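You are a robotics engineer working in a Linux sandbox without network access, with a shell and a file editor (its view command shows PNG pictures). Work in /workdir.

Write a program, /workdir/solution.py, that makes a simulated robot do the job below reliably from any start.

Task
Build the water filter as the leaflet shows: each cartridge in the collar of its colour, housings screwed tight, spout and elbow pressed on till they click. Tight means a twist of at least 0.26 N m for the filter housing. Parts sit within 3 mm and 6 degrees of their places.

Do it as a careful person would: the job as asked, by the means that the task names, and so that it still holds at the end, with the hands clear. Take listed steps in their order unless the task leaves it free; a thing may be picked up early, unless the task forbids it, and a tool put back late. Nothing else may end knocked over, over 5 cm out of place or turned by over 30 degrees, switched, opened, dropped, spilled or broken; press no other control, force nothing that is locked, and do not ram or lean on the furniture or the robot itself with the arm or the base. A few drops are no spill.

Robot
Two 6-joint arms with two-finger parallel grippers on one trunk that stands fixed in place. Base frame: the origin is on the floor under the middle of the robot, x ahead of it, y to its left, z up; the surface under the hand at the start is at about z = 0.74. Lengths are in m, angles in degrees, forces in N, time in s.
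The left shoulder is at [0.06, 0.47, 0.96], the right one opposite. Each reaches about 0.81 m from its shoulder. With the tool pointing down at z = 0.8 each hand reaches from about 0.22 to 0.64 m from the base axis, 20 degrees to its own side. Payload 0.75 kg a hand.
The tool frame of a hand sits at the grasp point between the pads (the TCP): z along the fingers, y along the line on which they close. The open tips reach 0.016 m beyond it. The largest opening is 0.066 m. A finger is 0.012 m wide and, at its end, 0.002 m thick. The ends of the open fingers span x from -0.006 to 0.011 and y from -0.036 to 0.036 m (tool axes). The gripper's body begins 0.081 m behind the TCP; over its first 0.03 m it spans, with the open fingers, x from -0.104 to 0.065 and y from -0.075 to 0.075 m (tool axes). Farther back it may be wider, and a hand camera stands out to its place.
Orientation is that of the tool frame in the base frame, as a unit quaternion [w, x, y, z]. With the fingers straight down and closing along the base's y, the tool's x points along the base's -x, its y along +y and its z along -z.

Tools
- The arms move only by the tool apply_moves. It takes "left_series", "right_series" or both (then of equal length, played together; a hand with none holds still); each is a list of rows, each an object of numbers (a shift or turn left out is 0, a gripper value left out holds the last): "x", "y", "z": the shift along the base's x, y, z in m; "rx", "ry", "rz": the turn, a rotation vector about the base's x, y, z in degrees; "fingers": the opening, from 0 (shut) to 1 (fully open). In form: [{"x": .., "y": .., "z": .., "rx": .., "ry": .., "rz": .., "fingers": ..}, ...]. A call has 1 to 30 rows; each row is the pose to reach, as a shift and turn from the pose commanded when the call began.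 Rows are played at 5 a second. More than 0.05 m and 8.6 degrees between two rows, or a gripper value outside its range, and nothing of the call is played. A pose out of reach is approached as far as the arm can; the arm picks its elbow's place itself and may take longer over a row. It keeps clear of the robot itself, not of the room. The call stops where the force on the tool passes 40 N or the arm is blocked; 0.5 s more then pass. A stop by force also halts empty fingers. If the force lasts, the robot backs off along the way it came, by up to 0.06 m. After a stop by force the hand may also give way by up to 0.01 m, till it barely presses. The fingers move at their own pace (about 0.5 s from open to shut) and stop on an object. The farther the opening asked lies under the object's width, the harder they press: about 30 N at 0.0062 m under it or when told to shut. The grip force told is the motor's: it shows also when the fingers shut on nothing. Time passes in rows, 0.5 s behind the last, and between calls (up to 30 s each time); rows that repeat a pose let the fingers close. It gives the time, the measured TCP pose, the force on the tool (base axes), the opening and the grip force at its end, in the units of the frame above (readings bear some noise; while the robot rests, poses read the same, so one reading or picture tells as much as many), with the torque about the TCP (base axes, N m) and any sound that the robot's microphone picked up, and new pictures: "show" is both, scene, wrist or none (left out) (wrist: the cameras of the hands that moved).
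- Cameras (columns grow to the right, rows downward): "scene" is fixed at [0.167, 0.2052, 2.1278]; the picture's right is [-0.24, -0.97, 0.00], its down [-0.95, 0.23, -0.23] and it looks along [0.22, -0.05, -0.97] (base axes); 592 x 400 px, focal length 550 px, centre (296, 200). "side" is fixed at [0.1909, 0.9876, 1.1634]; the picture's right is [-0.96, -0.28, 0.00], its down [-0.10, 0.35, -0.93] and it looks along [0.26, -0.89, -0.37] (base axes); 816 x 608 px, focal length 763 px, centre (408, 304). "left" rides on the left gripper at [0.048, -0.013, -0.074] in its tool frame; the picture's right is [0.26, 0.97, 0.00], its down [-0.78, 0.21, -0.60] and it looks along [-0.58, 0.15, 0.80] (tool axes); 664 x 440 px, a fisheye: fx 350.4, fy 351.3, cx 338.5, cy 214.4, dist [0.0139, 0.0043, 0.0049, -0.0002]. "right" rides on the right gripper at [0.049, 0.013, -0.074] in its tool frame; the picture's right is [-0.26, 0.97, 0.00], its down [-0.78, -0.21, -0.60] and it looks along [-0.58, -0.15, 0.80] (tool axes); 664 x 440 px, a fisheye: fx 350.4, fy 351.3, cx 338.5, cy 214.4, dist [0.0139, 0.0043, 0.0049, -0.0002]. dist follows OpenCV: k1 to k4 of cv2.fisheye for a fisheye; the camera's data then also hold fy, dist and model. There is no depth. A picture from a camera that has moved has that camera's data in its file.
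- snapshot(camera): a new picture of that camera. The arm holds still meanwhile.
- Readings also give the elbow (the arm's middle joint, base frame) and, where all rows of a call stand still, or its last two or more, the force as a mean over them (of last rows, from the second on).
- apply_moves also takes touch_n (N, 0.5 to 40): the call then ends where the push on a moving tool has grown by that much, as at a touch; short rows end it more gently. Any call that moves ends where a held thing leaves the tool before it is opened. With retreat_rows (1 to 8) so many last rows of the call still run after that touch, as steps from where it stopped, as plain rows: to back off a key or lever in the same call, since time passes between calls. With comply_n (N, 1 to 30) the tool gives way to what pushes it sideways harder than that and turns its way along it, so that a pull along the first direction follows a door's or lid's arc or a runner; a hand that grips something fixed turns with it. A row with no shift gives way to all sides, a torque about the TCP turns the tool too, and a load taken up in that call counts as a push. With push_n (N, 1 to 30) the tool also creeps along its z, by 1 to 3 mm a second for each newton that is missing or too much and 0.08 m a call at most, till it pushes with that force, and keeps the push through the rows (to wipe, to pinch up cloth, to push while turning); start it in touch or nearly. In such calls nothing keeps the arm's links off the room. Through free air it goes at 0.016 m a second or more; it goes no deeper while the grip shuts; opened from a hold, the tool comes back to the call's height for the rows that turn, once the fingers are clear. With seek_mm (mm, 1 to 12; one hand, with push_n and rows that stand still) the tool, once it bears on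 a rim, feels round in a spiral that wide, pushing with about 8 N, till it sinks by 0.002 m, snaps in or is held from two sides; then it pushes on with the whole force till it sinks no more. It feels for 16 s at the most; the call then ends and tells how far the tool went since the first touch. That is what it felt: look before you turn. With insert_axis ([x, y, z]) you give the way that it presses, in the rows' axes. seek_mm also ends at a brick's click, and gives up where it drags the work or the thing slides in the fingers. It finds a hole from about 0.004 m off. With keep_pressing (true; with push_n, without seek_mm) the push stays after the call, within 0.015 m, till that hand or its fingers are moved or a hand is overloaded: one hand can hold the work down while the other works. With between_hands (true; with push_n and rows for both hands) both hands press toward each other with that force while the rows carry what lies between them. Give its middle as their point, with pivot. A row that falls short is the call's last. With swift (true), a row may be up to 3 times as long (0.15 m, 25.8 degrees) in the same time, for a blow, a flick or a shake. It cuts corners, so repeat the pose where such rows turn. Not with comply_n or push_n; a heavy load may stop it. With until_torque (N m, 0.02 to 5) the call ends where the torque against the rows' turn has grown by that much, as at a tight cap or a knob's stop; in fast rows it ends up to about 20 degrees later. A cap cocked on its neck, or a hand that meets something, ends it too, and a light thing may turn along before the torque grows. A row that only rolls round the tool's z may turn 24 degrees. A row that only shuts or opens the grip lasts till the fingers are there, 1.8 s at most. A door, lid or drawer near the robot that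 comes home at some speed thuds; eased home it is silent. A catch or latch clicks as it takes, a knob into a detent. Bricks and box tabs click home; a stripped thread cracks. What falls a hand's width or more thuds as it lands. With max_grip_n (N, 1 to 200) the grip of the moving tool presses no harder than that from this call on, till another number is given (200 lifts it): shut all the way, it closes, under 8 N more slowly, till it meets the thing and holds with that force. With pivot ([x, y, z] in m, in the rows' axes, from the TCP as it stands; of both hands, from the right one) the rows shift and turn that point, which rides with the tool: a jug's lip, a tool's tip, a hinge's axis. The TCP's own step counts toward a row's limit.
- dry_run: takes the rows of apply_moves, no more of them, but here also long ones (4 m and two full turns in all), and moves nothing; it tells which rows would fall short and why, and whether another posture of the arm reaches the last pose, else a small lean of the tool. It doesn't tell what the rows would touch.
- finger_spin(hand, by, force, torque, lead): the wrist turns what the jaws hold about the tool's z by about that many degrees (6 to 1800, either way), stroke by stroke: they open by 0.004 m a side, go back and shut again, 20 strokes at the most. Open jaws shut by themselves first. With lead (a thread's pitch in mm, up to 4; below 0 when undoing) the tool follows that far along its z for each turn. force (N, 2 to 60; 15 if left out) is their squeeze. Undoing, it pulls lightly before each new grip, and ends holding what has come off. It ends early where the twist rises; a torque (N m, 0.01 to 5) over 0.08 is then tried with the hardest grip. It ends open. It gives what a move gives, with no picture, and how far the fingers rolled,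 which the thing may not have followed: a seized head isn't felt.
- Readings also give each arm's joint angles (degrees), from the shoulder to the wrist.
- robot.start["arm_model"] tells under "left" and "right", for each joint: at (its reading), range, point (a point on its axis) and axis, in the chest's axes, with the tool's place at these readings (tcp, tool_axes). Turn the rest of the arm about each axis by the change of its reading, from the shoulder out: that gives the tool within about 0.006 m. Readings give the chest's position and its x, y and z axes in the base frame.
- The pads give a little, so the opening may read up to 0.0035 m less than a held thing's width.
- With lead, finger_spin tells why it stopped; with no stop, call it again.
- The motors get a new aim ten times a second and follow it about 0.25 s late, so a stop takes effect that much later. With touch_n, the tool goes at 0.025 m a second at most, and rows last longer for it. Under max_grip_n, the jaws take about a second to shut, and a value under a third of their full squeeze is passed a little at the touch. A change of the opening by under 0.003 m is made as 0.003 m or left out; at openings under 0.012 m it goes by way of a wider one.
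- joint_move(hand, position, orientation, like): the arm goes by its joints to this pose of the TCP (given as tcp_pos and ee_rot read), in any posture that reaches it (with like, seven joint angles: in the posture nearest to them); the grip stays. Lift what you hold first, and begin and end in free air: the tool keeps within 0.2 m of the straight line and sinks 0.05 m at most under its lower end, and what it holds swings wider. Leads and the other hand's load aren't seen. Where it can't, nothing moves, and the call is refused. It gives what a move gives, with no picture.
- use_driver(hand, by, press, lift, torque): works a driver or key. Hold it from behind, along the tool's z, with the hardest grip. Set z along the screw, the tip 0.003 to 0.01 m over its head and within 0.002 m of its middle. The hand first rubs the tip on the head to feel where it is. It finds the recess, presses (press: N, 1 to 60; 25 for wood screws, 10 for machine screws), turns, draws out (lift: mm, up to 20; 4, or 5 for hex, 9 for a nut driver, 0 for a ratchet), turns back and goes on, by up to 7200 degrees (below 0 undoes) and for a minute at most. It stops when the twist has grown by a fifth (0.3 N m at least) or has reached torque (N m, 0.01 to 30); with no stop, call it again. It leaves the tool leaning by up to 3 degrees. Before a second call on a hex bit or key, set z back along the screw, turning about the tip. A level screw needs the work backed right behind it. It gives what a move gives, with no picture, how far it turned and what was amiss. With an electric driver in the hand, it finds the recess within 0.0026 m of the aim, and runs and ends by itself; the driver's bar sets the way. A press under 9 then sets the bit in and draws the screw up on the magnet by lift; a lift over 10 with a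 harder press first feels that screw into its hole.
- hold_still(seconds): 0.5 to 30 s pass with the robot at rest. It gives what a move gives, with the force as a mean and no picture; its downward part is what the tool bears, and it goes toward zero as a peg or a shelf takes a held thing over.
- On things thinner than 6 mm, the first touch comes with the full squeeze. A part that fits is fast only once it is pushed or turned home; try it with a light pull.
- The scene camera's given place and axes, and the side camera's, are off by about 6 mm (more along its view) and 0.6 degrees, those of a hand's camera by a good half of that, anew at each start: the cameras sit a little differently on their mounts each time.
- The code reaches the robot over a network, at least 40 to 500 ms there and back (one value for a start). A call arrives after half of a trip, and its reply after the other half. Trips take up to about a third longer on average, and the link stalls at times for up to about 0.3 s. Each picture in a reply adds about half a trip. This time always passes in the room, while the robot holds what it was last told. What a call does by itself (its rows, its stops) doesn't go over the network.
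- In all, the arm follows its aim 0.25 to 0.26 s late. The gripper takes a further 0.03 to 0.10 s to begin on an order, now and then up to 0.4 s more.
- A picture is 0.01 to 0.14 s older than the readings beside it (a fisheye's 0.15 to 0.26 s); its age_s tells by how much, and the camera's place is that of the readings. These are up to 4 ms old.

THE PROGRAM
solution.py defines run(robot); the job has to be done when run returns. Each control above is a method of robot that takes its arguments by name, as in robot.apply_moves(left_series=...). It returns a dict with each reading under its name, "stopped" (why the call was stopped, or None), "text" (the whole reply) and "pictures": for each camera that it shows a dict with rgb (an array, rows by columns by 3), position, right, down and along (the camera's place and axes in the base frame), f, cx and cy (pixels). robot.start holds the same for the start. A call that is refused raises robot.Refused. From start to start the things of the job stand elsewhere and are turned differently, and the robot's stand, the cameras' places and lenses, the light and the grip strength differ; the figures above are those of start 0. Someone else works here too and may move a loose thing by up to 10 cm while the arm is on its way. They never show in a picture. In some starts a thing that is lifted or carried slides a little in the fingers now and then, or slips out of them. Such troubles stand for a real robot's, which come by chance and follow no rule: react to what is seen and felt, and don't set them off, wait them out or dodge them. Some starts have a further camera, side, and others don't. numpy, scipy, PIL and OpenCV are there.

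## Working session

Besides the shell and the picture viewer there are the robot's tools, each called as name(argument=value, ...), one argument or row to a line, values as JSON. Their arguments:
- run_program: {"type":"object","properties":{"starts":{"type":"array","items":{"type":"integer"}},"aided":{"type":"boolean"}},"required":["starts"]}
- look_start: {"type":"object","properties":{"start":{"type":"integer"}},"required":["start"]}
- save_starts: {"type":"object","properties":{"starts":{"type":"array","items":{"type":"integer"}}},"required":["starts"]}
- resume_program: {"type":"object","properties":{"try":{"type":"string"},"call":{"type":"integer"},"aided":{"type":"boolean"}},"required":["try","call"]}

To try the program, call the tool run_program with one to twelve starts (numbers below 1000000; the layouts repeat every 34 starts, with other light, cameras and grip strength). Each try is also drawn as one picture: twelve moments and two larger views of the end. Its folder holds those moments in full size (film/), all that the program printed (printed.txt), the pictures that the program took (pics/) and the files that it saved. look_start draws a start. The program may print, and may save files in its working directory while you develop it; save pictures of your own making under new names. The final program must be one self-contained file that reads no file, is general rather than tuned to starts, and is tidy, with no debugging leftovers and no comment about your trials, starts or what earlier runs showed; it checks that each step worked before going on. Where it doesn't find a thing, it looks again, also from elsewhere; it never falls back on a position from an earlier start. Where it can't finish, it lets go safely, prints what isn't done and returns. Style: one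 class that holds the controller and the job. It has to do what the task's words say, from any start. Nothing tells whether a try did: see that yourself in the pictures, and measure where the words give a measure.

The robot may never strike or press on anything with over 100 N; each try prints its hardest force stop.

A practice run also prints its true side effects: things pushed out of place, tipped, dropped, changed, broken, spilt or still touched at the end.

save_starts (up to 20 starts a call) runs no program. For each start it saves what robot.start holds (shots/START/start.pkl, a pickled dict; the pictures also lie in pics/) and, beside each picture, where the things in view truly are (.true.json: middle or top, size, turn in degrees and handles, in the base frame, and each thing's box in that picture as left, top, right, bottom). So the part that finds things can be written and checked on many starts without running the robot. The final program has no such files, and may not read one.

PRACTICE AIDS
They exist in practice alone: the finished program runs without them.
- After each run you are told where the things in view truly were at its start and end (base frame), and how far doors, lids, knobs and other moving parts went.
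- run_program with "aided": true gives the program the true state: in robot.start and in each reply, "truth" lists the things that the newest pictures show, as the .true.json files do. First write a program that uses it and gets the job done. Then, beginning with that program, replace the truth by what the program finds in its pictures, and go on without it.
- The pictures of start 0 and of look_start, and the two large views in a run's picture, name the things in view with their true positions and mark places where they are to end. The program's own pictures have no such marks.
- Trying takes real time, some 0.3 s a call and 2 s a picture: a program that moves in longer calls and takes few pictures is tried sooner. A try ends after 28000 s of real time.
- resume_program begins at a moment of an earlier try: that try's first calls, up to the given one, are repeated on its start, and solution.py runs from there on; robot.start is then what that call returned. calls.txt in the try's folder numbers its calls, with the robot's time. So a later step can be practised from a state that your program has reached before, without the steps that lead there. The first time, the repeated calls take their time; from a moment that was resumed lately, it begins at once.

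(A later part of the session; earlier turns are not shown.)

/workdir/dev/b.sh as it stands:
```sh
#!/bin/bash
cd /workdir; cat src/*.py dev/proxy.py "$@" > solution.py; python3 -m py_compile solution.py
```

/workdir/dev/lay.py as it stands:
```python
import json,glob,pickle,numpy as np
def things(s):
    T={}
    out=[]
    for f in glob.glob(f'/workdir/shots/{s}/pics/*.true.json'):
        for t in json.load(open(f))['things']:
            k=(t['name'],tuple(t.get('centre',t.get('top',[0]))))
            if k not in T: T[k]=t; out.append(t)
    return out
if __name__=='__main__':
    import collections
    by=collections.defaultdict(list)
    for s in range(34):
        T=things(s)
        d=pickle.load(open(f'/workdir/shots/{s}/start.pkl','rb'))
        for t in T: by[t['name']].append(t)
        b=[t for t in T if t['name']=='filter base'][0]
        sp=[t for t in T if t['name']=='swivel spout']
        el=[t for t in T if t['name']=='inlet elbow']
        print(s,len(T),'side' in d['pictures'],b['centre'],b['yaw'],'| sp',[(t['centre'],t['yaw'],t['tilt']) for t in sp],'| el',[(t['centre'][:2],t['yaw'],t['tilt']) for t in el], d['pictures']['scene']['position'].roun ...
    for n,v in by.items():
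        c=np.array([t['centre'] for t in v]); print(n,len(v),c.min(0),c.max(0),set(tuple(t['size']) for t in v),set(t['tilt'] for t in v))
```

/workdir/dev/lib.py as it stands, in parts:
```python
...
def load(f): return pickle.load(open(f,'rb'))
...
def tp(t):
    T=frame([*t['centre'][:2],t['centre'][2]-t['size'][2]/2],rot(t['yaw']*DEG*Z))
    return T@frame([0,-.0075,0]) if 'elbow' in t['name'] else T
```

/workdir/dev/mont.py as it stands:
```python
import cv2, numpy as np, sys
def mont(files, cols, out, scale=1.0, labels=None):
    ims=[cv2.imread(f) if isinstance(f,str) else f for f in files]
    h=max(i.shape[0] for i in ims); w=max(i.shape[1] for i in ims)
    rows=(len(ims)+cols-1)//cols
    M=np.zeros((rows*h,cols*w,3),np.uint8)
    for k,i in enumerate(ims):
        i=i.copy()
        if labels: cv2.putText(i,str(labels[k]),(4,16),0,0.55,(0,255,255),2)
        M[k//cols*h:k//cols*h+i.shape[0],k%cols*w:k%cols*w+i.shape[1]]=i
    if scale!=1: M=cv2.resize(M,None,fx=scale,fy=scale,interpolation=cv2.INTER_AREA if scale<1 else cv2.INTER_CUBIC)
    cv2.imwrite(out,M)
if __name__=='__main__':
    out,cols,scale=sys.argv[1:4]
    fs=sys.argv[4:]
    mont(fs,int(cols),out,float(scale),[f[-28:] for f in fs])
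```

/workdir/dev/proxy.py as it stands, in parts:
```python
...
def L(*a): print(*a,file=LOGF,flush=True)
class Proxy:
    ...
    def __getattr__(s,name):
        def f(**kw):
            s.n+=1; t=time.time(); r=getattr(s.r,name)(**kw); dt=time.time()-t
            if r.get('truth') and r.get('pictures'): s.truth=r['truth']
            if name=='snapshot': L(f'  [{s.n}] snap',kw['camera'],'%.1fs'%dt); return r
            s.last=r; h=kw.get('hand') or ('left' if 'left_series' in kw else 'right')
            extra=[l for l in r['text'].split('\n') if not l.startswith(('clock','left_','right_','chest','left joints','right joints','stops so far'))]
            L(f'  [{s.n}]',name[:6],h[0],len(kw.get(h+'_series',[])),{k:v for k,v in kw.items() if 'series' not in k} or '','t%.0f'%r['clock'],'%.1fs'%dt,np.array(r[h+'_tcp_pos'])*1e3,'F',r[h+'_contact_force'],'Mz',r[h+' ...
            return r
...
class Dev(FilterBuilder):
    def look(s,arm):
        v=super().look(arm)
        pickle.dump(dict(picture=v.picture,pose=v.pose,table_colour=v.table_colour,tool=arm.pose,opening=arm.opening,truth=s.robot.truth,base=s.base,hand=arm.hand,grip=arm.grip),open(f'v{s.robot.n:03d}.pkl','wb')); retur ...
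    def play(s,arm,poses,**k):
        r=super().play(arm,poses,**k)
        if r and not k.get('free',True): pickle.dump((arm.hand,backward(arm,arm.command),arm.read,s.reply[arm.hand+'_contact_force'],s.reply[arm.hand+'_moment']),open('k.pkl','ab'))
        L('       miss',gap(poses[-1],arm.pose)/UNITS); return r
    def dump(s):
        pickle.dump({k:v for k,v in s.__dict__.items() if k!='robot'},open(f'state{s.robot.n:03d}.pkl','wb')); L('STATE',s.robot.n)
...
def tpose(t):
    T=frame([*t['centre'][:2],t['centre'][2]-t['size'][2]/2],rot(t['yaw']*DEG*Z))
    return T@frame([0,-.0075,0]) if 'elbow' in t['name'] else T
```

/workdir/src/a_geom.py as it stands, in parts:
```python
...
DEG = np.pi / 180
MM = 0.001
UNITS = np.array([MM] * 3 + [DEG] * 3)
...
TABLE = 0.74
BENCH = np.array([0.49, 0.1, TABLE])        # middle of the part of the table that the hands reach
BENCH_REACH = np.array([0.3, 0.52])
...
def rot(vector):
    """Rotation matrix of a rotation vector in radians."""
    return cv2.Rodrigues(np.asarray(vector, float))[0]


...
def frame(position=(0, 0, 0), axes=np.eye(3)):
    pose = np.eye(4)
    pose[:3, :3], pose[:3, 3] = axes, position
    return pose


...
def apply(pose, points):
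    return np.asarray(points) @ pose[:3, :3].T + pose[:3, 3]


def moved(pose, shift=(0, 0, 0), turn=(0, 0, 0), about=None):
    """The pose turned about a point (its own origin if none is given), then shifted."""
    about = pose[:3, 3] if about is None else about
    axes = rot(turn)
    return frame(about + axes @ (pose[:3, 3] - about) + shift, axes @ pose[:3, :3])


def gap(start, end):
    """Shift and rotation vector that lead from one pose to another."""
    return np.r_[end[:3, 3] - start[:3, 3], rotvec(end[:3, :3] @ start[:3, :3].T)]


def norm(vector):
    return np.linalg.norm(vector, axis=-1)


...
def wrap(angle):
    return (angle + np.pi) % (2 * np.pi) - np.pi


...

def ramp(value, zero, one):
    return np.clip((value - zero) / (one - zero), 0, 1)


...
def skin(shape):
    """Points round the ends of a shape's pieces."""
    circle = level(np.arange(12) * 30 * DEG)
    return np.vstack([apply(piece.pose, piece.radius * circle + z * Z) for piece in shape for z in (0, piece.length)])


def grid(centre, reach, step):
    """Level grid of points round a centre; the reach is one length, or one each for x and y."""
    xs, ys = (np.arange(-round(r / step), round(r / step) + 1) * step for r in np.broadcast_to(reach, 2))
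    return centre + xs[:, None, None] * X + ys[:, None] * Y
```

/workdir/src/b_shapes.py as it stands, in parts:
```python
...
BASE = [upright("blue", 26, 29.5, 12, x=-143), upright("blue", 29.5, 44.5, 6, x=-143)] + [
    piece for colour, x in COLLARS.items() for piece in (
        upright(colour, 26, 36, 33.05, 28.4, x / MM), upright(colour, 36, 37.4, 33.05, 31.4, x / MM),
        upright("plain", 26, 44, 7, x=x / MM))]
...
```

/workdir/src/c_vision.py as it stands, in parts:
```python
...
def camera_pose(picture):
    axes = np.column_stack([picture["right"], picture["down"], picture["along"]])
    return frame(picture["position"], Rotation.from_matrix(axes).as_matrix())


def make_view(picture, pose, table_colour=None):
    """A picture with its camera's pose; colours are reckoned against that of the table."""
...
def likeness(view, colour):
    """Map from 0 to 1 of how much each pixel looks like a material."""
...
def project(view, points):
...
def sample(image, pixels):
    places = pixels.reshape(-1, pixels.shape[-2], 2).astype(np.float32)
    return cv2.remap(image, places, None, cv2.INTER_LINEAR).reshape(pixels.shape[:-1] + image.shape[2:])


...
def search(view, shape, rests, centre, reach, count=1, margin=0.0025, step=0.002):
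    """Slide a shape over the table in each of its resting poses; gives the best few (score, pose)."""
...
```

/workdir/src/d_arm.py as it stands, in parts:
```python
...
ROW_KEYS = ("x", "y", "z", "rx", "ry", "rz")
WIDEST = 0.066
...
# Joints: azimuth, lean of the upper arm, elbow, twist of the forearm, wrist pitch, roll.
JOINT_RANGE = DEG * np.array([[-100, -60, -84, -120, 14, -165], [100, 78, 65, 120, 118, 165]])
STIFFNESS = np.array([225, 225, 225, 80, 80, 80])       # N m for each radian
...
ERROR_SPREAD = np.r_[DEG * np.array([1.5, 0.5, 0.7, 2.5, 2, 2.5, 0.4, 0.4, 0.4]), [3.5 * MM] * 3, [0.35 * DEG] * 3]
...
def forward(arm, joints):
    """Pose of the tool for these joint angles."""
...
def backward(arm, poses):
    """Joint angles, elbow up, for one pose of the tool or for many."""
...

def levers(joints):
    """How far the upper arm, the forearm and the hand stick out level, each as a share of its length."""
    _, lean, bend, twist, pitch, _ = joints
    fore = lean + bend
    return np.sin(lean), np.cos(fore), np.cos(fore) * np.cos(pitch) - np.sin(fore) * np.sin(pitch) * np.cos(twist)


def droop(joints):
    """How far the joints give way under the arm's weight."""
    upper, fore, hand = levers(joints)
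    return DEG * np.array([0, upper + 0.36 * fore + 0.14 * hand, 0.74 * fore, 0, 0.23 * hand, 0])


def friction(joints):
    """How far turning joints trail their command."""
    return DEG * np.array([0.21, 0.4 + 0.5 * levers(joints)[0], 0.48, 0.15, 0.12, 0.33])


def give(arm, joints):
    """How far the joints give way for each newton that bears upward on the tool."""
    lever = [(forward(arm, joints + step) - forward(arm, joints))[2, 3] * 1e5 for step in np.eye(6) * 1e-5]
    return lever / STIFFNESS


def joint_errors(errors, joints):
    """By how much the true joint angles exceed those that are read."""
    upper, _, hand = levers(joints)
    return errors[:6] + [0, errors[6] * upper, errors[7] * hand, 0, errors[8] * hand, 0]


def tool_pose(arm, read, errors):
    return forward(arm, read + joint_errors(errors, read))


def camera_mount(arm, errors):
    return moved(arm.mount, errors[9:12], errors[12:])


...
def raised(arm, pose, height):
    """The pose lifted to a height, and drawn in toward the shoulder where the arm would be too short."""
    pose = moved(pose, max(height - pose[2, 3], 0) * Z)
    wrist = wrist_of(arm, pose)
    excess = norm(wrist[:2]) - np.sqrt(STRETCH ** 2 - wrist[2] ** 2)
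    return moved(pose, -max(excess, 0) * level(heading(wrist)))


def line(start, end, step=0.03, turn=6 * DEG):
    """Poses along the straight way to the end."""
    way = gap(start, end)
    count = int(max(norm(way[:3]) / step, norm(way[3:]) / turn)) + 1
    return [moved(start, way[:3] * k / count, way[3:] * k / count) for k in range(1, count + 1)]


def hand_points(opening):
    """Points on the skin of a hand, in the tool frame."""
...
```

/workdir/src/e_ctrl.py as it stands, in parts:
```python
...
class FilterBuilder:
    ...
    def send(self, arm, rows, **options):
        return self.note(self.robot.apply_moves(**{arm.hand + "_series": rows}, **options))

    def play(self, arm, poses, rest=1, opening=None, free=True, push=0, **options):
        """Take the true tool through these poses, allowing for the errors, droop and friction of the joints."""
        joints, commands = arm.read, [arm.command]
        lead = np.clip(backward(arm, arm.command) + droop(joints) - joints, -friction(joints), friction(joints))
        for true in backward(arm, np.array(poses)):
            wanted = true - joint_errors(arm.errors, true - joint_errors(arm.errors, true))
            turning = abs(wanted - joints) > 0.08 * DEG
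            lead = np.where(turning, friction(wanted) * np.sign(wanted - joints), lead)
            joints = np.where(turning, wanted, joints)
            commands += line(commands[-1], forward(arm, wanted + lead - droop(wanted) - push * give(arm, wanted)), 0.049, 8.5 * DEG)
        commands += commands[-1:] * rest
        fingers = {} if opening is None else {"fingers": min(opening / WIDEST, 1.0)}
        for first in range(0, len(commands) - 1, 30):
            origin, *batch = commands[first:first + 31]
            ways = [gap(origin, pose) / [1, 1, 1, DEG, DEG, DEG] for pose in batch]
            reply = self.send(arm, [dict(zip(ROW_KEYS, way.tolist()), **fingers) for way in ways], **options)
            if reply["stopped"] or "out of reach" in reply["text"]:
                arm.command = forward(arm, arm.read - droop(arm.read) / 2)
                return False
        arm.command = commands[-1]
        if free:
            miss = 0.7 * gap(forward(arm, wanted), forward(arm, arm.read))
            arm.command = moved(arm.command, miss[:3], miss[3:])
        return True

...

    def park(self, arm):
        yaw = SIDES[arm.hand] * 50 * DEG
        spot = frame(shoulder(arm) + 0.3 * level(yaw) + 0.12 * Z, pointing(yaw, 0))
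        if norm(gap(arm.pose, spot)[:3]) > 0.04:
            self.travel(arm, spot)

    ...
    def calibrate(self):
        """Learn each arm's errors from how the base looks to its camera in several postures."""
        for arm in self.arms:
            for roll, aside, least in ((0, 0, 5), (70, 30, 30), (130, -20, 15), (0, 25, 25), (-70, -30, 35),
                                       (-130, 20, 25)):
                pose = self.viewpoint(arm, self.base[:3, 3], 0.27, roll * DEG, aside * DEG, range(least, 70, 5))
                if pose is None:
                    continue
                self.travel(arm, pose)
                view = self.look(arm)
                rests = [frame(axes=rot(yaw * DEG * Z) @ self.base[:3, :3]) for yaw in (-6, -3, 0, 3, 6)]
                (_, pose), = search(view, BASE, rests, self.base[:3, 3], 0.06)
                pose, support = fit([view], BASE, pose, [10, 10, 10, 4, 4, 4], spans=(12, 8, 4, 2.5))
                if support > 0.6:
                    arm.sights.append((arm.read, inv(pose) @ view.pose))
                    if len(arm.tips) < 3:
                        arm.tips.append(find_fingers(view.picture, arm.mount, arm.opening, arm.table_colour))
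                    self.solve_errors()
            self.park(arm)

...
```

View /workdir/dev/a.png

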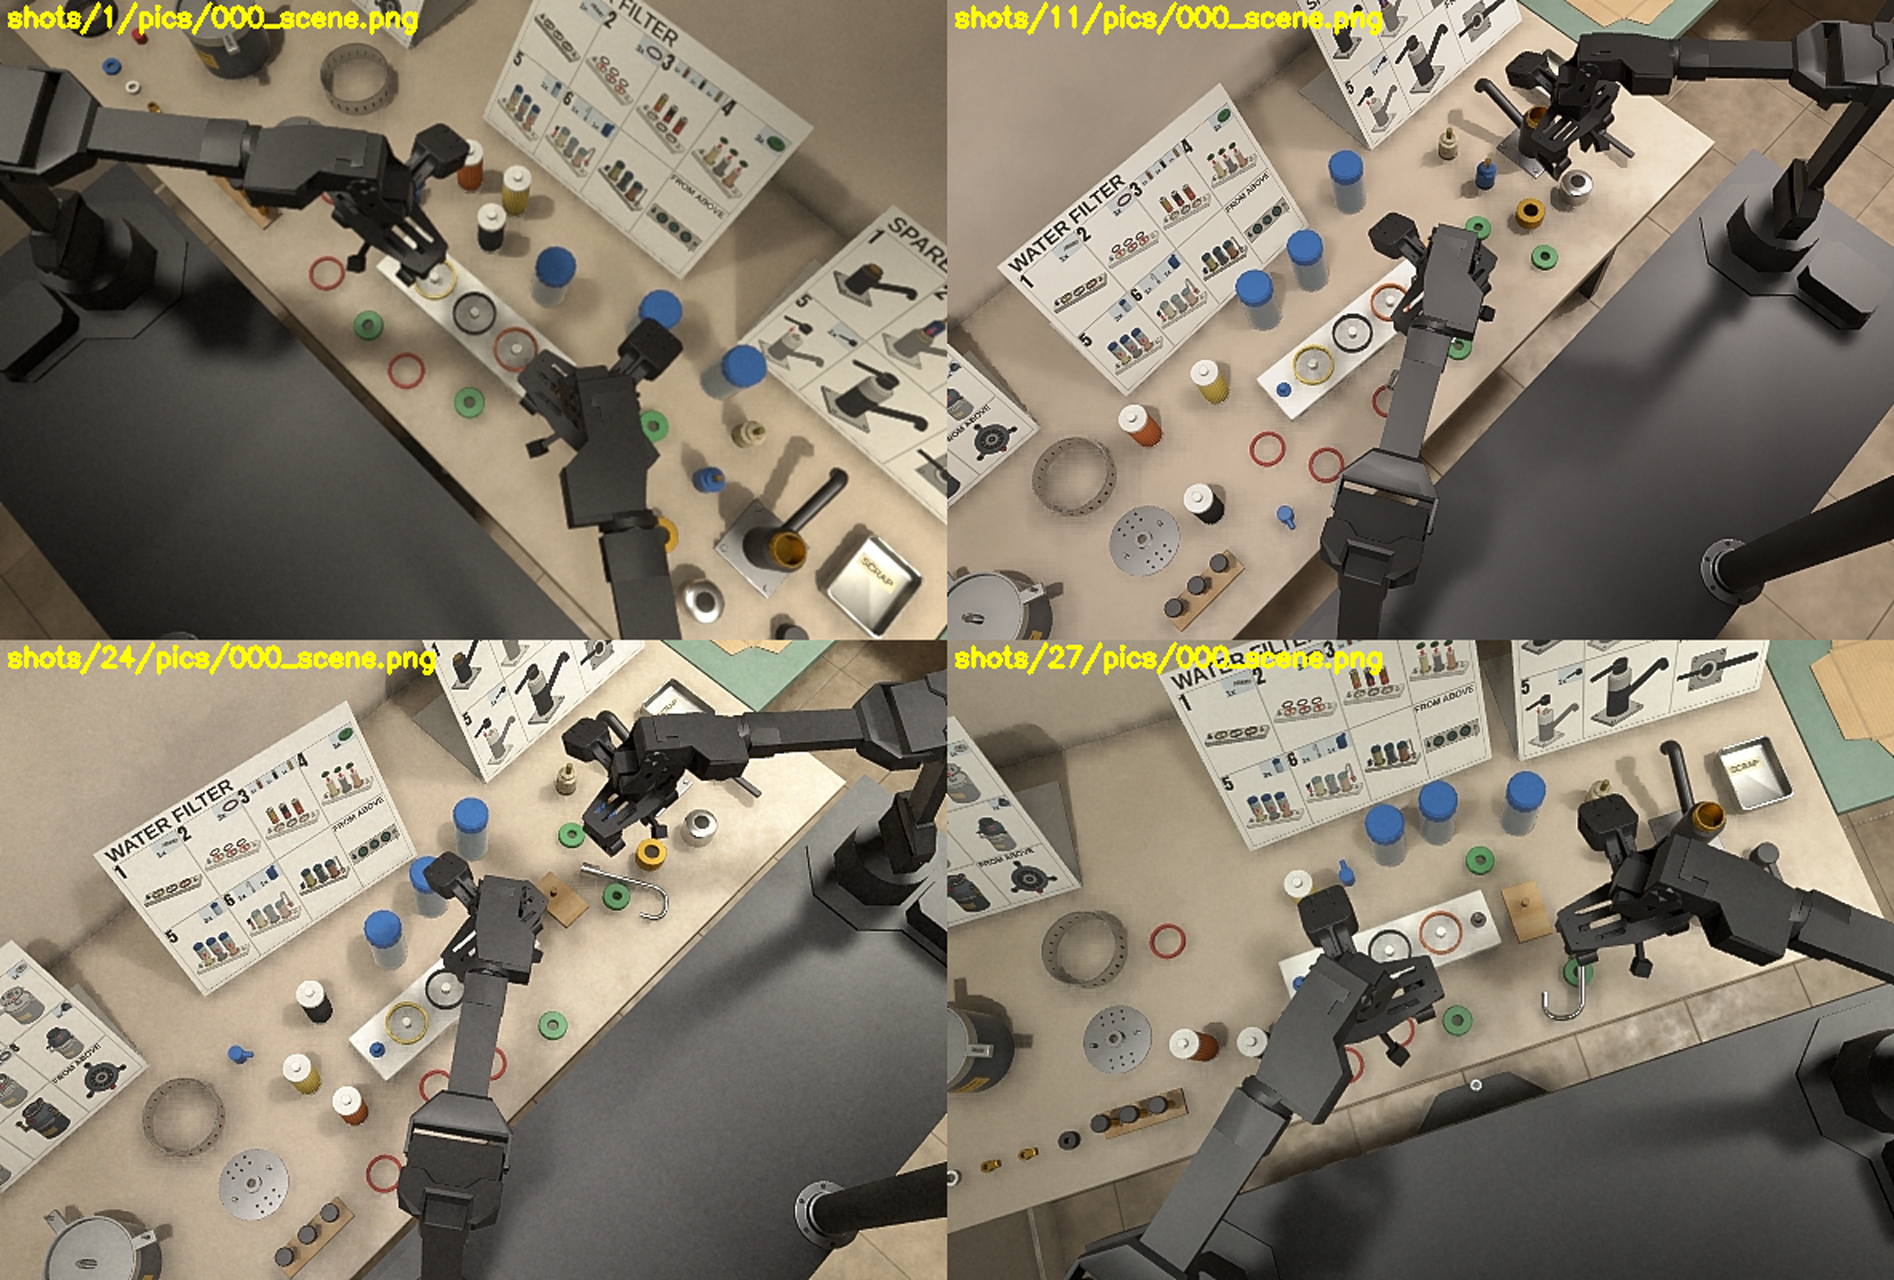

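```bash
cd /workdir; cat dev/x1.py; python3 - <<'E'
s=open('src/d_arm.py').read()
s=s.replace("JOINT_RANGE = DEG * np.array([[-100, -60, -84, -120, 14, -165], [100, 78, 65, 120, 118, 165]])","JOINT_RANGE = DEG * np.array([[-100, -60, -84, -150, 14, -165], [100, 78, 65, 150, 118, 165]])")
s=s.replace('''def levers(''','''def follow(arm, joints, poses):
    """Joint angles that carry on from these through some poses, as far as the joints' ranges allow."""
    path = [joints]
    for pose in poses:
        path.append(np.clip(path[-1] + wrap(backward(arm, pose) - path[-1]), *JOINT_RANGE))
    return path[1:]


def levers(''')
open('src/d_arm.py','w').write(s)
s=open('src/a_geom.py').read()
s=s.replace('''def ramp(''','''def turns(count):
    """Poses turned evenly round the vertical."""
    return np.array([frame(axes=rot(2 * np.pi * k / count * Z)) for k in range(count)])


def ramp(''')
open('src/a_geom.py','w').write(s)
s=open('src/e_ctrl.py').read()
i=s.index('    def play('); k=s.index('    def park(')
s=s[:i]+'''    def play(self, arm, poses, opening=None, push=None, **options):
        """Take the true tool through these poses, allowing for the errors, droop and friction of the joints.

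        A push is given, in newtons downward, wherever the tool may be held back. Tells whether all was played.
        """
        joints, commands = arm.read, [arm.command]
        aim = backward(arm, arm.command)
        lead = np.clip(aim + droop(joints) - joints, -friction(joints), friction(joints))
        for true in follow(arm, joints, poses):
            wanted = true - joint_errors(arm.errors, true - joint_errors(arm.errors, true))
            turning = abs(wanted - joints) > 0.08 * DEG
            lead = np.where(turning, friction(wanted) * np.sign(wanted - joints), lead)
            joints = np.where(turning, wanted, joints)
            last, aim = aim, wanted + lead - droop(wanted) - (push or 0) * give(arm, wanted)
            for step in np.linspace(last, aim, int(abs(aim - last).max() / (10 * DEG)) + 2)[1:]:
                commands += line(commands[-1], forward(arm, step), 0.049, 8.5 * DEG)
        commands.append(commands[-1])
        fingers = {} if opening is None else {"fingers": min(opening / WIDEST, 1.0)}
        for first in range(0, len(commands) - 1, 30):
            origin, *batch = commands[first:first + 31]
            ways = [gap(origin, pose) / [1, 1, 1, DEG, DEG, DEG] for pose in batch]
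            reply = self.send(arm, [dict(zip(ROW_KEYS, way.tolist()), **fingers) for way in ways], **options)
            if reply["stopped"] or "out of reach" in reply["text"]:
                arm.command = forward(arm, arm.read - droop(arm.read) / 2)
                return False
        arm.command = commands[-1]
        if push is None:
            miss = 0.7 * gap(forward(arm, wanted), forward(arm, arm.read))
            arm.command = moved(arm.command, miss[:3], miss[3:])
        return True

    def go(self, arm, goal, onward, within=MM):
        """Come to rest at a pose with every joint turning the way that leads on to the next one."""
        joints = backward(arm, goal)
        before = forward(arm, joints - 0.6 * DEG * np.where(backward(arm, onward) - joints < -1e-3, -1, 1))
        for _ in range(3):
            self.play(arm, line(arm.pose, before, 0.02) + [before, goal])
            if norm(gap(arm.pose, goal)[:3] * [1, 1, 0.5]) < within:
                break

    def travel(self, arm, goal, opening=None):
        """Go up, across above everything on the table, and down to the goal."""
        points = hand_points(WIDEST)
        if arm.load:
            points = np.vstack([points, apply(arm.grip, skin(arm.load.shape))])
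        tops = [apply(part.pose, skin(part.shape))[:, 2].max() for part in self.parts if part is not arm.load]
        floor = max(tops + [TABLE + 0.12]) + 0.025

        def clear(pose):
            return raised(arm, pose, floor - (points @ pose[2, :3]).min())

        def climb(pose):
            steps = [raised(arm, pose, z) for z in np.arange(pose[2, 3], clear(pose)[2, 3], 0.035)]
            return follow(arm, backward(arm, pose), steps + [clear(pose)])

        rise, fall = climb(arm.pose), climb(goal)
        count = int(max(abs(fall[-1] - rise[-1]) / DEG / [3.5, 4, 6, 7, 7, 7])) + 2
        across = [clear(forward(arm, joints)) for joints in np.linspace(rise[-1], fall[-1], count)[1:-1]]
        rise, fall = ([forward(arm, joints) for joints in path] for path in (rise[1:], fall[::-1]))
        return self.play(arm, rise + across + fall, opening)

'''+s[k:]
s=s.replace('''((0, 0, 5), (70, 30, 30), (130, -20, 15), (0, 25, 25), (-70, -30, 35),
                                       (-130, 20, 25)):''','''((-75, 25, 25), (-70, -30, 35), (0, 0, 5), (70, 30, 30), (75, -20, 15)):''')
open('src/e_ctrl.py','w').write(s)
s=open('dev/proxy.py').read()
i=s.index("        if r and not k.get('free'"); s=s[:i]+s[s.index('\n',i)+1:]
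s=s.replace("def play(s,arm,poses,**k):","def play(s,arm,poses,*a,**k):").replace("super().play(arm,poses,**k)","super().play(arm,poses,*a,**k)").replace("hand=arm.hand,","hand=arm.hand,read=arm.read,")
s=s.replace("if r.get('truth') and r.get('pictures'):","if r.get('truth'):")
open('dev/proxy.py','w').write(s)
E
cat > dev/x1.py <<'E'
def run(robot):
    j=Dev(Proxy(robot))
    for a in j.arms: j.park(a)
    c=j.robot.snapshot(camera='scene')['pictures']['scene']; T=j.robot.truth
    pickle.dump(dict(picture=c,truth=T),open('scene.pkl','wb')); v=make_view(c,camera_pose(c)); t0=time.time()
    f=search(v,BASE,turns(120),BENCH,BENCH_REACH,2); j.base=f[0][1]; B=tpose([t for t in T if t['name']=='filter base'][0])
    L('BASE',f[0][0],f[1][0],gap(B,j.base)/UNITS,time.time()-t0)
    j.calibrate(); L('CAL',gap(B,j.base)/UNITS,[len(a.sights) for a in j.arms],time.time()-j.robot.t0); j.dump()
E
dev/b.sh dev/x1.py
```

```text
def run(robot):
    j=Dev(Proxy(robot)); W=tpose(j.true('filter base')); W[2,3]=TABLE; j.base=moved(W,[.004,-.005,0],DEG*Z)
    j.all=robot.start['truth']
    j.park(j.arms[1]); j.calibrate(); j.dump()
    L('base err',gap(W,j.base)/UNITS)
    for a in j.arms:
        L(a.hand,(a.errors[:9]/DEG).round(2).tolist(),a.errors[9:]/UNITS)
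        for read,eye in a.sights: L('  ',read/DEG,(gap(tool_pose(a,read,a.errors)@camera_mount(a,a.errors),j.base@eye)/UNITS).round(2).tolist())
    print(time.time()-j.robot.t0, os.getcwd(), os.path.exists('/workdir/runs'))
```

run_program(
  starts=[34,45,53,58,59,61],
  aided=true,
)

```text
start 34: the program ran to its end; ended at 87 s after 30 calls; force stops 0; side effects: none; picture: runs/018_start34/film.png
truly, at the start (base frame, m): filter base middle [0.503, 0.16, 0.763], turned -90.0 degrees; housing seal middle [0.327, 0.452, 0.743], turned 111.0 degrees; sediment cartridge middle [0.405, 0.302, 0.795], turned -4.0 degrees; centring ring middle [0.375, 0.043, 0.746], turned 58.0 degrees; housing seal middle [0.599, 0.497, 0.743], turned 178.0 degrees; carbon cartridge middle [0.343, 0.302, 0.795], turned -14.0 degrees; centring ring middle [0.483, -0.155, 0.746], turned 77.0 degrees; housing seal middle [0.447, 0.44, 0.743], turned 61.0 degrees; resin cartridge middle [0.657, 0.275, 0.795], turned 30.0 degrees; centring ring middle [0.358, -0.034, 0.746], turned 64.0 degrees; filter housing middle [0.63, 0.181, 0.798], turned -70.0 degrees; filter housing middle [0.62, 0.006, 0.798], turned 48.0 degrees; filter housing middle [0.639, -0.134, 0.798], turned 41.0 degrees; inlet elbow middle [0.563, 0.398, 0.755], turned 92.0 degrees; swivel spout middle [0.363, 0.184, 0.749], turned -128.0 degrees; knurled clamp nut middle [0.443, -0.235, 0.753], turned -90.0 degrees
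truly, at the end (base frame, m): filter base middle [0.503, 0.16, 0.763], turned -90.0 degrees; housing seal middle [0.327, 0.452, 0.743], turned 111.0 degrees; sediment cartridge middle [0.405, 0.302, 0.795], turned -4.0 degrees; centring ring middle [0.375, 0.043, 0.746], turned 58.0 degrees; housing seal middle [0.599, 0.497, 0.743], turned 178.0 degrees; carbon cartridge middle [0.343, 0.302, 0.795], turned -14.0 degrees; centring ring middle [0.483, -0.155, 0.746], turned 77.0 degrees; housing seal middle [0.447, 0.44, 0.743], turned 61.0 degrees; resin cartridge middle [0.657, 0.275, 0.795], turned 30.0 degrees; centring ring middle [0.358, -0.034, 0.746], turned 64.0 degrees; filter housing middle [0.63, 0.181, 0.798], turned -70.0 degrees; filter housing middle [0.62, 0.006, 0.798], turned 48.0 degrees; filter housing middle [0.639, -0.134, 0.798], turned 41.0 degrees; inlet elbow middle [0.563, 0.398, 0.755], turned 92.0 degrees; swivel spout middle [0.363, 0.184, 0.749], turned -128.0 degrees; tall thumb nut middle [0.378, 0.617, 0.775], turned -90.0 degrees

start 45: the program ran to its end; ended at 81 s after 28 calls; force stops 0; side effects: none; picture: runs/018_start45/film.png
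truly, at the start (base frame, m): filter base middle [0.451, 0.094, 0.763], turned -94.0 degrees; housing seal middle [0.332, 0.272, 0.743], turned 118.0 degrees; sediment cartridge middle [0.544, 0.31, 0.795], turned -25.0 degrees; centring ring middle [0.317, -0.015, 0.746], turned 113.0 degrees; housing seal middle [0.418, 0.317, 0.743], turned 98.0 degrees; carbon cartridge middle [0.407, 0.442, 0.795], turned 51.0 degrees; centring ring middle [0.321, -0.24, 0.746], turned 91.0 degrees; housing seal middle [0.334, 0.129, 0.743], turned -99.0 degrees; resin cartridge middle [0.567, 0.43, 0.795], turned -105.0 degrees; centring ring middle [0.442, -0.203, 0.746], turned -92.0 degrees; filter housing middle [0.586, 0.06, 0.798], turned 174.0 degrees; filter housing middle [0.592, 0.164, 0.798], turned 107.0 degrees; filter housing middle [0.647, -0.091, 0.798], turned 49.0 degrees; inlet elbow middle [0.312, 0.371, 0.755], turned 75.0 degrees; swivel spout middle [0.344, 0.034, 0.756], turned 173.0 degrees; knurled clamp nut middle [0.393, -0.285, 0.753], turned -90.0 degrees
truly, at the end (base frame, m): filter base middle [0.451, 0.094, 0.763], turned -94.0 degrees; housing seal middle [0.332, 0.272, 0.743], turned 118.0 degrees; sediment cartridge middle [0.544, 0.31, 0.795], turned -25.0 degrees; centring ring middle [0.317, -0.015, 0.746], turned 113.0 degrees; housing seal middle [0.418, 0.317, 0.743], turned 98.0 degrees; carbon cartridge middle [0.407, 0.442, 0.795], turned 51.0 degrees; centring ring middle [0.321, -0.24, 0.746], turned 91.0 degrees; housing seal middle [0.334, 0.129, 0.743], turned -99.0 degrees; resin cartridge middle [0.567, 0.43, 0.795], turned -105.0 degrees; centring ring middle [0.442, -0.203, 0.746], turned -92.0 degrees; filter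 housing middle [0.586, 0.06, 0.798], turned 174.0 degrees; filter housing middle [0.592, 0.164, 0.798], turned 107.0 degrees; filter housing middle [0.647, -0.091, 0.798], turned 49.0 degrees; inlet elbow middle [0.312, 0.371, 0.755], turned 75.0 degrees; swivel spout middle [0.344, 0.034, 0.756], turned 173.0 degrees; tall thumb nut middle [0.328, 0.567, 0.775], turned -90.0 degrees

start 53: the program ran to its end; ended at 75 s after 23 calls; force stops 0; side effects: none; picture: runs/018_start53/film.png
truly, at the start (base frame, m): filter base middle [0.458, 0.116, 0.763], turned -91.0 degrees; housing seal middle [0.611, 0.419, 0.743], turned 134.0 degrees; sediment cartridge middle [0.562, 0.154, 0.795], turned 157.0 degrees; centring ring middle [0.353, 0.314, 0.746], turned 157.0 degrees; housing seal middle [0.493, 0.366, 0.743], turned 111.0 degrees; carbon cartridge middle [0.561, 0.272, 0.795], turned -127.0 degrees; centring ring middle [0.321, -0.005, 0.746], turned -70.0 degrees; housing seal middle [0.322, 0.179, 0.743], turned -17.0 degrees; resin cartridge middle [0.361, 0.398, 0.795], turned 12.0 degrees; centring ring middle [0.326, -0.16, 0.746], turned -77.0 degrees; filter housing middle [0.315, 0.08, 0.798], turned 15.0 degrees; filter housing middle [0.597, -0.029, 0.798], turned -49.0 degrees; filter housing middle [0.621, -0.22, 0.798], turned 172.0 degrees; inlet elbow middle [0.284, 0.253, 0.755], turned -171.0 degrees; swivel spout middle [0.395, -0.133, 0.753], turned -98.0 degrees; knurled clamp nut middle [0.393, -0.285, 0.753], turned -90.0 degrees
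truly, at the end (base frame, m): filter base middle [0.458, 0.116, 0.763], turned -91.0 degrees; housing seal middle [0.611, 0.419, 0.743], turned 134.0 degrees; sediment cartridge middle [0.562, 0.154, 0.795], turned 157.0 degrees; centring ring middle [0.353, 0.314, 0.746], turned 157.0 degrees; housing seal middle [0.493, 0.366, 0.743], turned 111.0 degrees; carbon cartridge middle [0.561, 0.272, 0.795], turned -127.0 degrees; centring ring middle [0.321, -0.005, 0.746], turned -70.0 degrees; housing seal middle [0.322, 0.179, 0.743], turned -17.0 degrees; resin cartridge middle [0.361, 0.398, 0.795], turned 12.0 degrees; centring ring middle [0.326, -0.16, 0.746], turned -77.0 degrees; filter housing middle [0.315, 0.08, 0.798], turned 15.0 degrees; filter housing middle [0.597, -0.029, 0.798], turned -49.0 degrees; filter housing middle [0.621, -0.22, 0.798], turned 172.0 degrees; inlet elbow middle [0.284, 0.253, 0.755], turned -171.0 degrees; swivel spout middle [0.395, -0.133, 0.753], turned -98.0 degrees; tall thumb nut middle [0.328, 0.567, 0.775], turned -90.0 degrees

start 58: the program ran to its end; ended at 91 s after 27 calls; force stops 0; side effects: none; picture: runs/018_start58/film.png
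truly, at the start (base frame, m): filter base middle [0.409, 0.13, 0.763], turned -92.0 degrees; housing seal middle [0.272, 0.391, 0.743], turned 141.0 degrees; sediment cartridge middle [0.457, 0.381, 0.795], turned -157.0 degrees; centring ring middle [0.253, 0.047, 0.746], turned -108.0 degrees; housing seal middle [0.311, 0.245, 0.743], turned 96.0 degrees; carbon cartridge middle [0.529, 0.293, 0.795], turned 87.0 degrees; centring ring middle [0.464, -0.221, 0.746], turned -172.0 degrees; housing seal middle [0.282, 0.161, 0.743], turned 22.0 degrees; resin cartridge middle [0.37, 0.361, 0.795], turned -86.0 degrees; centring ring middle [0.333, -0.189, 0.746], turned -118.0 degrees; filter housing middle [0.526, 0.146, 0.798], turned -86.0 degrees; filter housing middle [0.545, 0.035, 0.798], turned 34.0 degrees; filter housing middle [0.572, -0.087, 0.798], turned -104.0 degrees; inlet elbow middle [0.558, 0.426, 0.755], turned 131.0 degrees; swivel spout middle [0.328, -0.201, 0.749], turned 31.0 degrees; spout holder middle [0.398, -0.118, 0.751], turned -90.0 degrees
truly, at the end (base frame, m): filter base middle [0.409, 0.13, 0.763], turned -92.0 degrees; housing seal middle [0.272, 0.391, 0.743], turned 141.0 degrees; sediment cartridge middle [0.457, 0.381, 0.795], turned -157.0 degrees; centring ring middle [0.253, 0.047, 0.746], turned -108.0 degrees; housing seal middle [0.311, 0.245, 0.743], turned 96.0 degrees; carbon cartridge middle [0.529, 0.293, 0.795], turned 87.0 degrees; centring ring middle [0.464, -0.221, 0.746], turned -172.0 degrees; housing seal middle [0.282, 0.161, 0.743], turned 22.0 degrees; resin cartridge middle [0.37, 0.361, 0.795], turned -86.0 degrees; centring ring middle [0.333, -0.189, 0.746], turned -118.0 degrees; filter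 housing middle [0.526, 0.146, 0.798], turned -86.0 degrees; filter housing middle [0.545, 0.035, 0.798], turned 34.0 degrees; filter housing middle [0.572, -0.087, 0.798], turned -104.0 degrees; inlet elbow middle [0.558, 0.426, 0.755], turned 131.0 degrees; swivel spout middle [0.328, -0.201, 0.749], turned 31.0 degrees; tall thumb nut middle [0.278, 0.567, 0.775], turned -90.0 degrees

start 59: the program ran to its end; ended at 92 s after 29 calls; force stops 0; side effects: none; picture: runs/018_start59/film.png
truly, at the start (base frame, m): filter base middle [0.548, 0.141, 0.763], turned -90.0 degrees; housing seal middle [0.38, 0.409, 0.743], turned -85.0 degrees; sediment cartridge middle [0.73, 0.28, 0.795], turned 19.0 degrees; centring ring middle [0.429, 0.065, 0.746], turned -48.0 degrees; housing seal middle [0.445, 0.311, 0.743], turned 93.0 degrees; carbon cartridge middle [0.653, 0.19, 0.795], turned 50.0 degrees; centring ring middle [0.448, -0.036, 0.746], turned 78.0 degrees; housing seal middle [0.421, 0.197, 0.743], turned 100.0 degrees; resin cartridge middle [0.456, 0.398, 0.795], turned 120.0 degrees; centring ring middle [0.399, -0.115, 0.746], turned -50.0 degrees; filter housing middle [0.712, 0.064, 0.798], turned 138.0 degrees; filter housing middle [0.662, -0.03, 0.798], turned -100.0 degrees; filter housing middle [0.637, -0.181, 0.798], turned -89.0 degrees; inlet elbow middle [0.732, 0.426, 0.755], turned -86.0 degrees; swivel spout middle [0.42, -0.177, 0.749], turned -136.0 degrees; spout holder middle [0.548, -0.118, 0.751], turned -90.0 degrees
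truly, at the end (base frame, m): filter base middle [0.548, 0.141, 0.763], turned -90.0 degrees; housing seal middle [0.38, 0.409, 0.743], turned -85.0 degrees; sediment cartridge middle [0.73, 0.28, 0.795], turned 19.0 degrees; centring ring middle [0.429, 0.065, 0.746], turned -48.0 degrees; housing seal middle [0.445, 0.311, 0.743], turned 93.0 degrees; carbon cartridge middle [0.653, 0.19, 0.795], turned 50.0 degrees; centring ring middle [0.448, -0.036, 0.746], turned 78.0 degrees; housing seal middle [0.421, 0.197, 0.743], turned 100.0 degrees; resin cartridge middle [0.456, 0.398, 0.795], turned 120.0 degrees; centring ring middle [0.399, -0.115, 0.746], turned -50.0 degrees; filter housing middle [0.712, 0.064, 0.798], turned 138.0 degrees; filter housing middle [0.662, -0.03, 0.798], turned -100.0 degrees; filter housing middle [0.637, -0.181, 0.798], turned -89.0 degrees; inlet elbow middle [0.732, 0.426, 0.755], turned -86.0 degrees; swivel spout middle [0.42, -0.177, 0.749], turned -136.0 degrees; tall thumb nut middle [0.428, 0.567, 0.775], turned -90.0 degrees

start 61: the program ran to its end; ended at 81 s after 28 calls; force stops 0; side effects: none; picture: runs/018_start61/film.png
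truly, at the start (base frame, m): filter base middle [0.446, 0.105, 0.763], turned -87.0 degrees; housing seal middle [0.573, 0.431, 0.743], turned 145.0 degrees; sediment cartridge middle [0.567, 0.202, 0.795], turned -83.0 degrees; centring ring middle [0.549, -0.075, 0.746], turned 177.0 degrees; housing seal middle [0.305, 0.22, 0.743], turned 103.0 degrees; carbon cartridge middle [0.368, 0.324, 0.795], turned 36.0 degrees; centring ring middle [0.318, 0.039, 0.746], turned -12.0 degrees; housing seal middle [0.333, 0.131, 0.743], turned 159.0 degrees; resin cartridge middle [0.394, 0.414, 0.795], turned 60.0 degrees; centring ring middle [0.333, -0.16, 0.746], turned 179.0 degrees; filter housing middle [0.612, 0.057, 0.798], turned 119.0 degrees; filter housing middle [0.623, -0.027, 0.798], turned 175.0 degrees; filter housing middle [0.598, -0.155, 0.798], turned -123.0 degrees; inlet elbow middle [0.591, 0.134, 0.755], turned -90.0 degrees; swivel spout middle [0.34, -0.141, 0.751], turned -110.0 degrees; knurled clamp nut middle [0.393, -0.285, 0.753], turned -90.0 degrees
truly, at the end (base frame, m): filter base middle [0.446, 0.105, 0.763], turned -87.0 degrees; housing seal middle [0.573, 0.431, 0.743], turned 145.0 degrees; sediment cartridge middle [0.567, 0.202, 0.795], turned -83.0 degrees; centring ring middle [0.549, -0.075, 0.746], turned 177.0 degrees; housing seal middle [0.305, 0.22, 0.743], turned 103.0 degrees; carbon cartridge middle [0.368, 0.324, 0.795], turned 36.0 degrees; centring ring middle [0.318, 0.039, 0.746], turned -12.0 degrees; housing seal middle [0.333, 0.131, 0.743], turned 159.0 degrees; resin cartridge middle [0.394, 0.414, 0.795], turned 60.0 degrees; centring ring middle [0.333, -0.16, 0.746], turned 179.0 degrees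; filter housing middle [0.612, 0.057, 0.798], turned 119.0 degrees; filter housing middle [0.623, -0.027, 0.798], turned 175.0 degrees; filter housing middle [0.598, -0.155, 0.798], turned -123.0 degrees; inlet elbow middle [0.591, 0.134, 0.755], turned -90.0 degrees; swivel spout middle [0.34, -0.141, 0.751], turned -110.0 degrees; tall thumb nut middle [0.328, 0.567, 0.775], turned -90.0 degrees
```

```bash
cd /workdir; grep -H 'BASE\|CAL\|reach\|stopped' runs/018*/log.txt | cut -c1-200
```

```text
runs/018_start34/log.txt:BASE 0.33640235662460327 0.16966506838798523 [-13. -18.   0.   0.   0.  -0.] 3.521073818206787
runs/018_start34/log.txt:CAL [ 3.7 -0.6  0.   0.   0.   0.4] [5, 5] 111.25125789642334
runs/018_start45/log.txt:BASE 0.4998839199542999 0.2105134129524231 [  3. -12.   0.   0.   0.   1.] 5.365537643432617
runs/018_start45/log.txt:CAL [-3.7  2.4  0.   0.   0.  -0.3] [5, 5] 116.22359681129456
runs/018_start53/log.txt:BASE 0.1885932832956314 0.18258382380008698 [-112. -482.    0.    0.    0.  -11.] 3.187865734100342
runs/018_start53/log.txt:CAL [-112. -482.    0.    0.    0.  -11.] [0, 0] 94.16967248916626
runs/018_start58/log.txt:BASE 0.32401567697525024 0.17877408862113953 [5. 4. 0. 0. 0. 2.] 6.7494189739227295
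runs/018_start58/log.txt:CAL [3.3 1.1 0.  0.  0.  0.4] [5, 5] 127.4625039100647
runs/018_start59/log.txt:BASE 0.2900216579437256 0.1679578423500061 [ 4.  1.  0.  0.  0. -0.] 6.212437868118286
runs/018_start59/log.txt:CAL [-3.2  2.   0.   0.   0.   0.3] [5, 5] 127.39896965026855
runs/018_start61/log.txt:BASE 0.6268138885498047 0.24933193624019623 [ 6. -5.  0.  0.  0. -0.] 7.417708158493042
runs/018_start61/log.txt:CAL [ 5.9 -2.6  0.   0.   0.  -0.5] [5, 5] 118.24039673805237
```

```bash
cd /workdir; cat > dev/t23.py <<'E'
exec(open('/workdir/dev/lib.py').read())
ims=[]
for d in sorted(glob.glob('runs/018*')):
    s=load(d+'/scene.pkl'); c=s['picture']; v=make_view(c,camera_pose(c)); b=tp([t for t in s['truth'] if t['name']=='filter base'][0])
    px=project(v,grid(b[:3,3]+.03*Z,[.07,.19],.001)); 
    ims.append(np.vstack([sample(c['rgb'],px)[...,::-1],(255*np.dstack([sample(likeness(v,k),px) for k in('black','yellow','orange')])).astype(np.uint8),(255*np.dstack([sample(likeness(v,k),px) for k in('blue','white','white')])).astype(np.uint8)]))
    st=load(glob.glob(d+'/state*')[0])
    for a in st['arms']:
        R=np.array([gap(tool_pose(a,read,a.errors)@camera_mount(a,a.errors),st['base']@eye)/UNITS for read,eye in a.sights])
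        if len(R): print(d[-2:],(a.errors/ERROR_SPREAD).round(1),np.sqrt((R**2).mean(0)))
mont(ims,3,'dev/a.png')
E
python3 dev/t23.py
```

```text
34 [ 1.5 -0.4  0.5 -2.2 -0.4 -0.2 -0.4  0.1 -0.1 -0.9  0.7  1.3 -1.5 -0.7 -0.1] [0.55 0.35 0.45 0.18 0.3  0.2 ]
34 [-0.  -0.6  0.4  0.  -0.6  0.8  0.3 -0.  -0.4 -0.4  0.   1.2  0.1 -2.3  0.1] [0.69 0.5  0.33 0.27 0.06 0.07]
45 [-0.4 -0.   0.2  0.8  0.5 -0.4  0.1  0.6 -0.1  1.6  0.  -0.7  0.5 -0.7 -0.1] [0.61 0.79 0.35 0.09 0.18 0.13]
45 [-0.8 -0.7  0.2  1.5  0.6 -1.4  0.3 -0.   0.1 -0.4 -0.7  1.1  1.1 -0.4 -0.1] [0.44 0.65 0.61 0.05 0.11 0.09]
58 [-0.5 -0.1  0.3  0.7 -0.8 -0.1  0.1  0.4  0.   1.7 -0.  -1.6  0.4 -1.  -0. ] [0.32 0.78 0.42 0.03 0.19 0.07]
58 [-0.4  0.1 -0.   0.5 -0.4  0.3  0.4  0.2  0.2  1.7 -0.1 -0.1 -0.5 -1.1  0.1] [0.5  0.45 0.24 0.09 0.19 0.05]
59 [-0.9  0.8 -0.2  1.6  0.3 -0.1 -0.2  0.2  0.   0.5  0.4 -0.5 -0.7  0.1 -0.1] [0.3  0.36 0.35 0.08 0.15 0.05]
59 [ 0.5  0.1 -0.6 -0.5  0.1  0.1  0.5 -0.3  0.   1.2  0.6 -0.9  0.6 -1.3 -0. ] [0.49 0.6  0.3  0.07 0.1  0.05]
61 [ 0.9 -0.3  0.3 -1.8 -1.1 -0.8 -0.1 -0.   0.2 -0.8 -0.5  1.9 -0.7 -1.5 -0. ] [0.68 0.78 0.51 0.11 0.2  0.09]
61 [-1.1 -0.8  0.6  1.2  0.1 -0.7  0.2 -0.4 -0.  -1.2 -0.5 -0.2  0.1 -0.6 -0.1] [0.79 0.6  0.85 0.12 0.16 0.19]
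```

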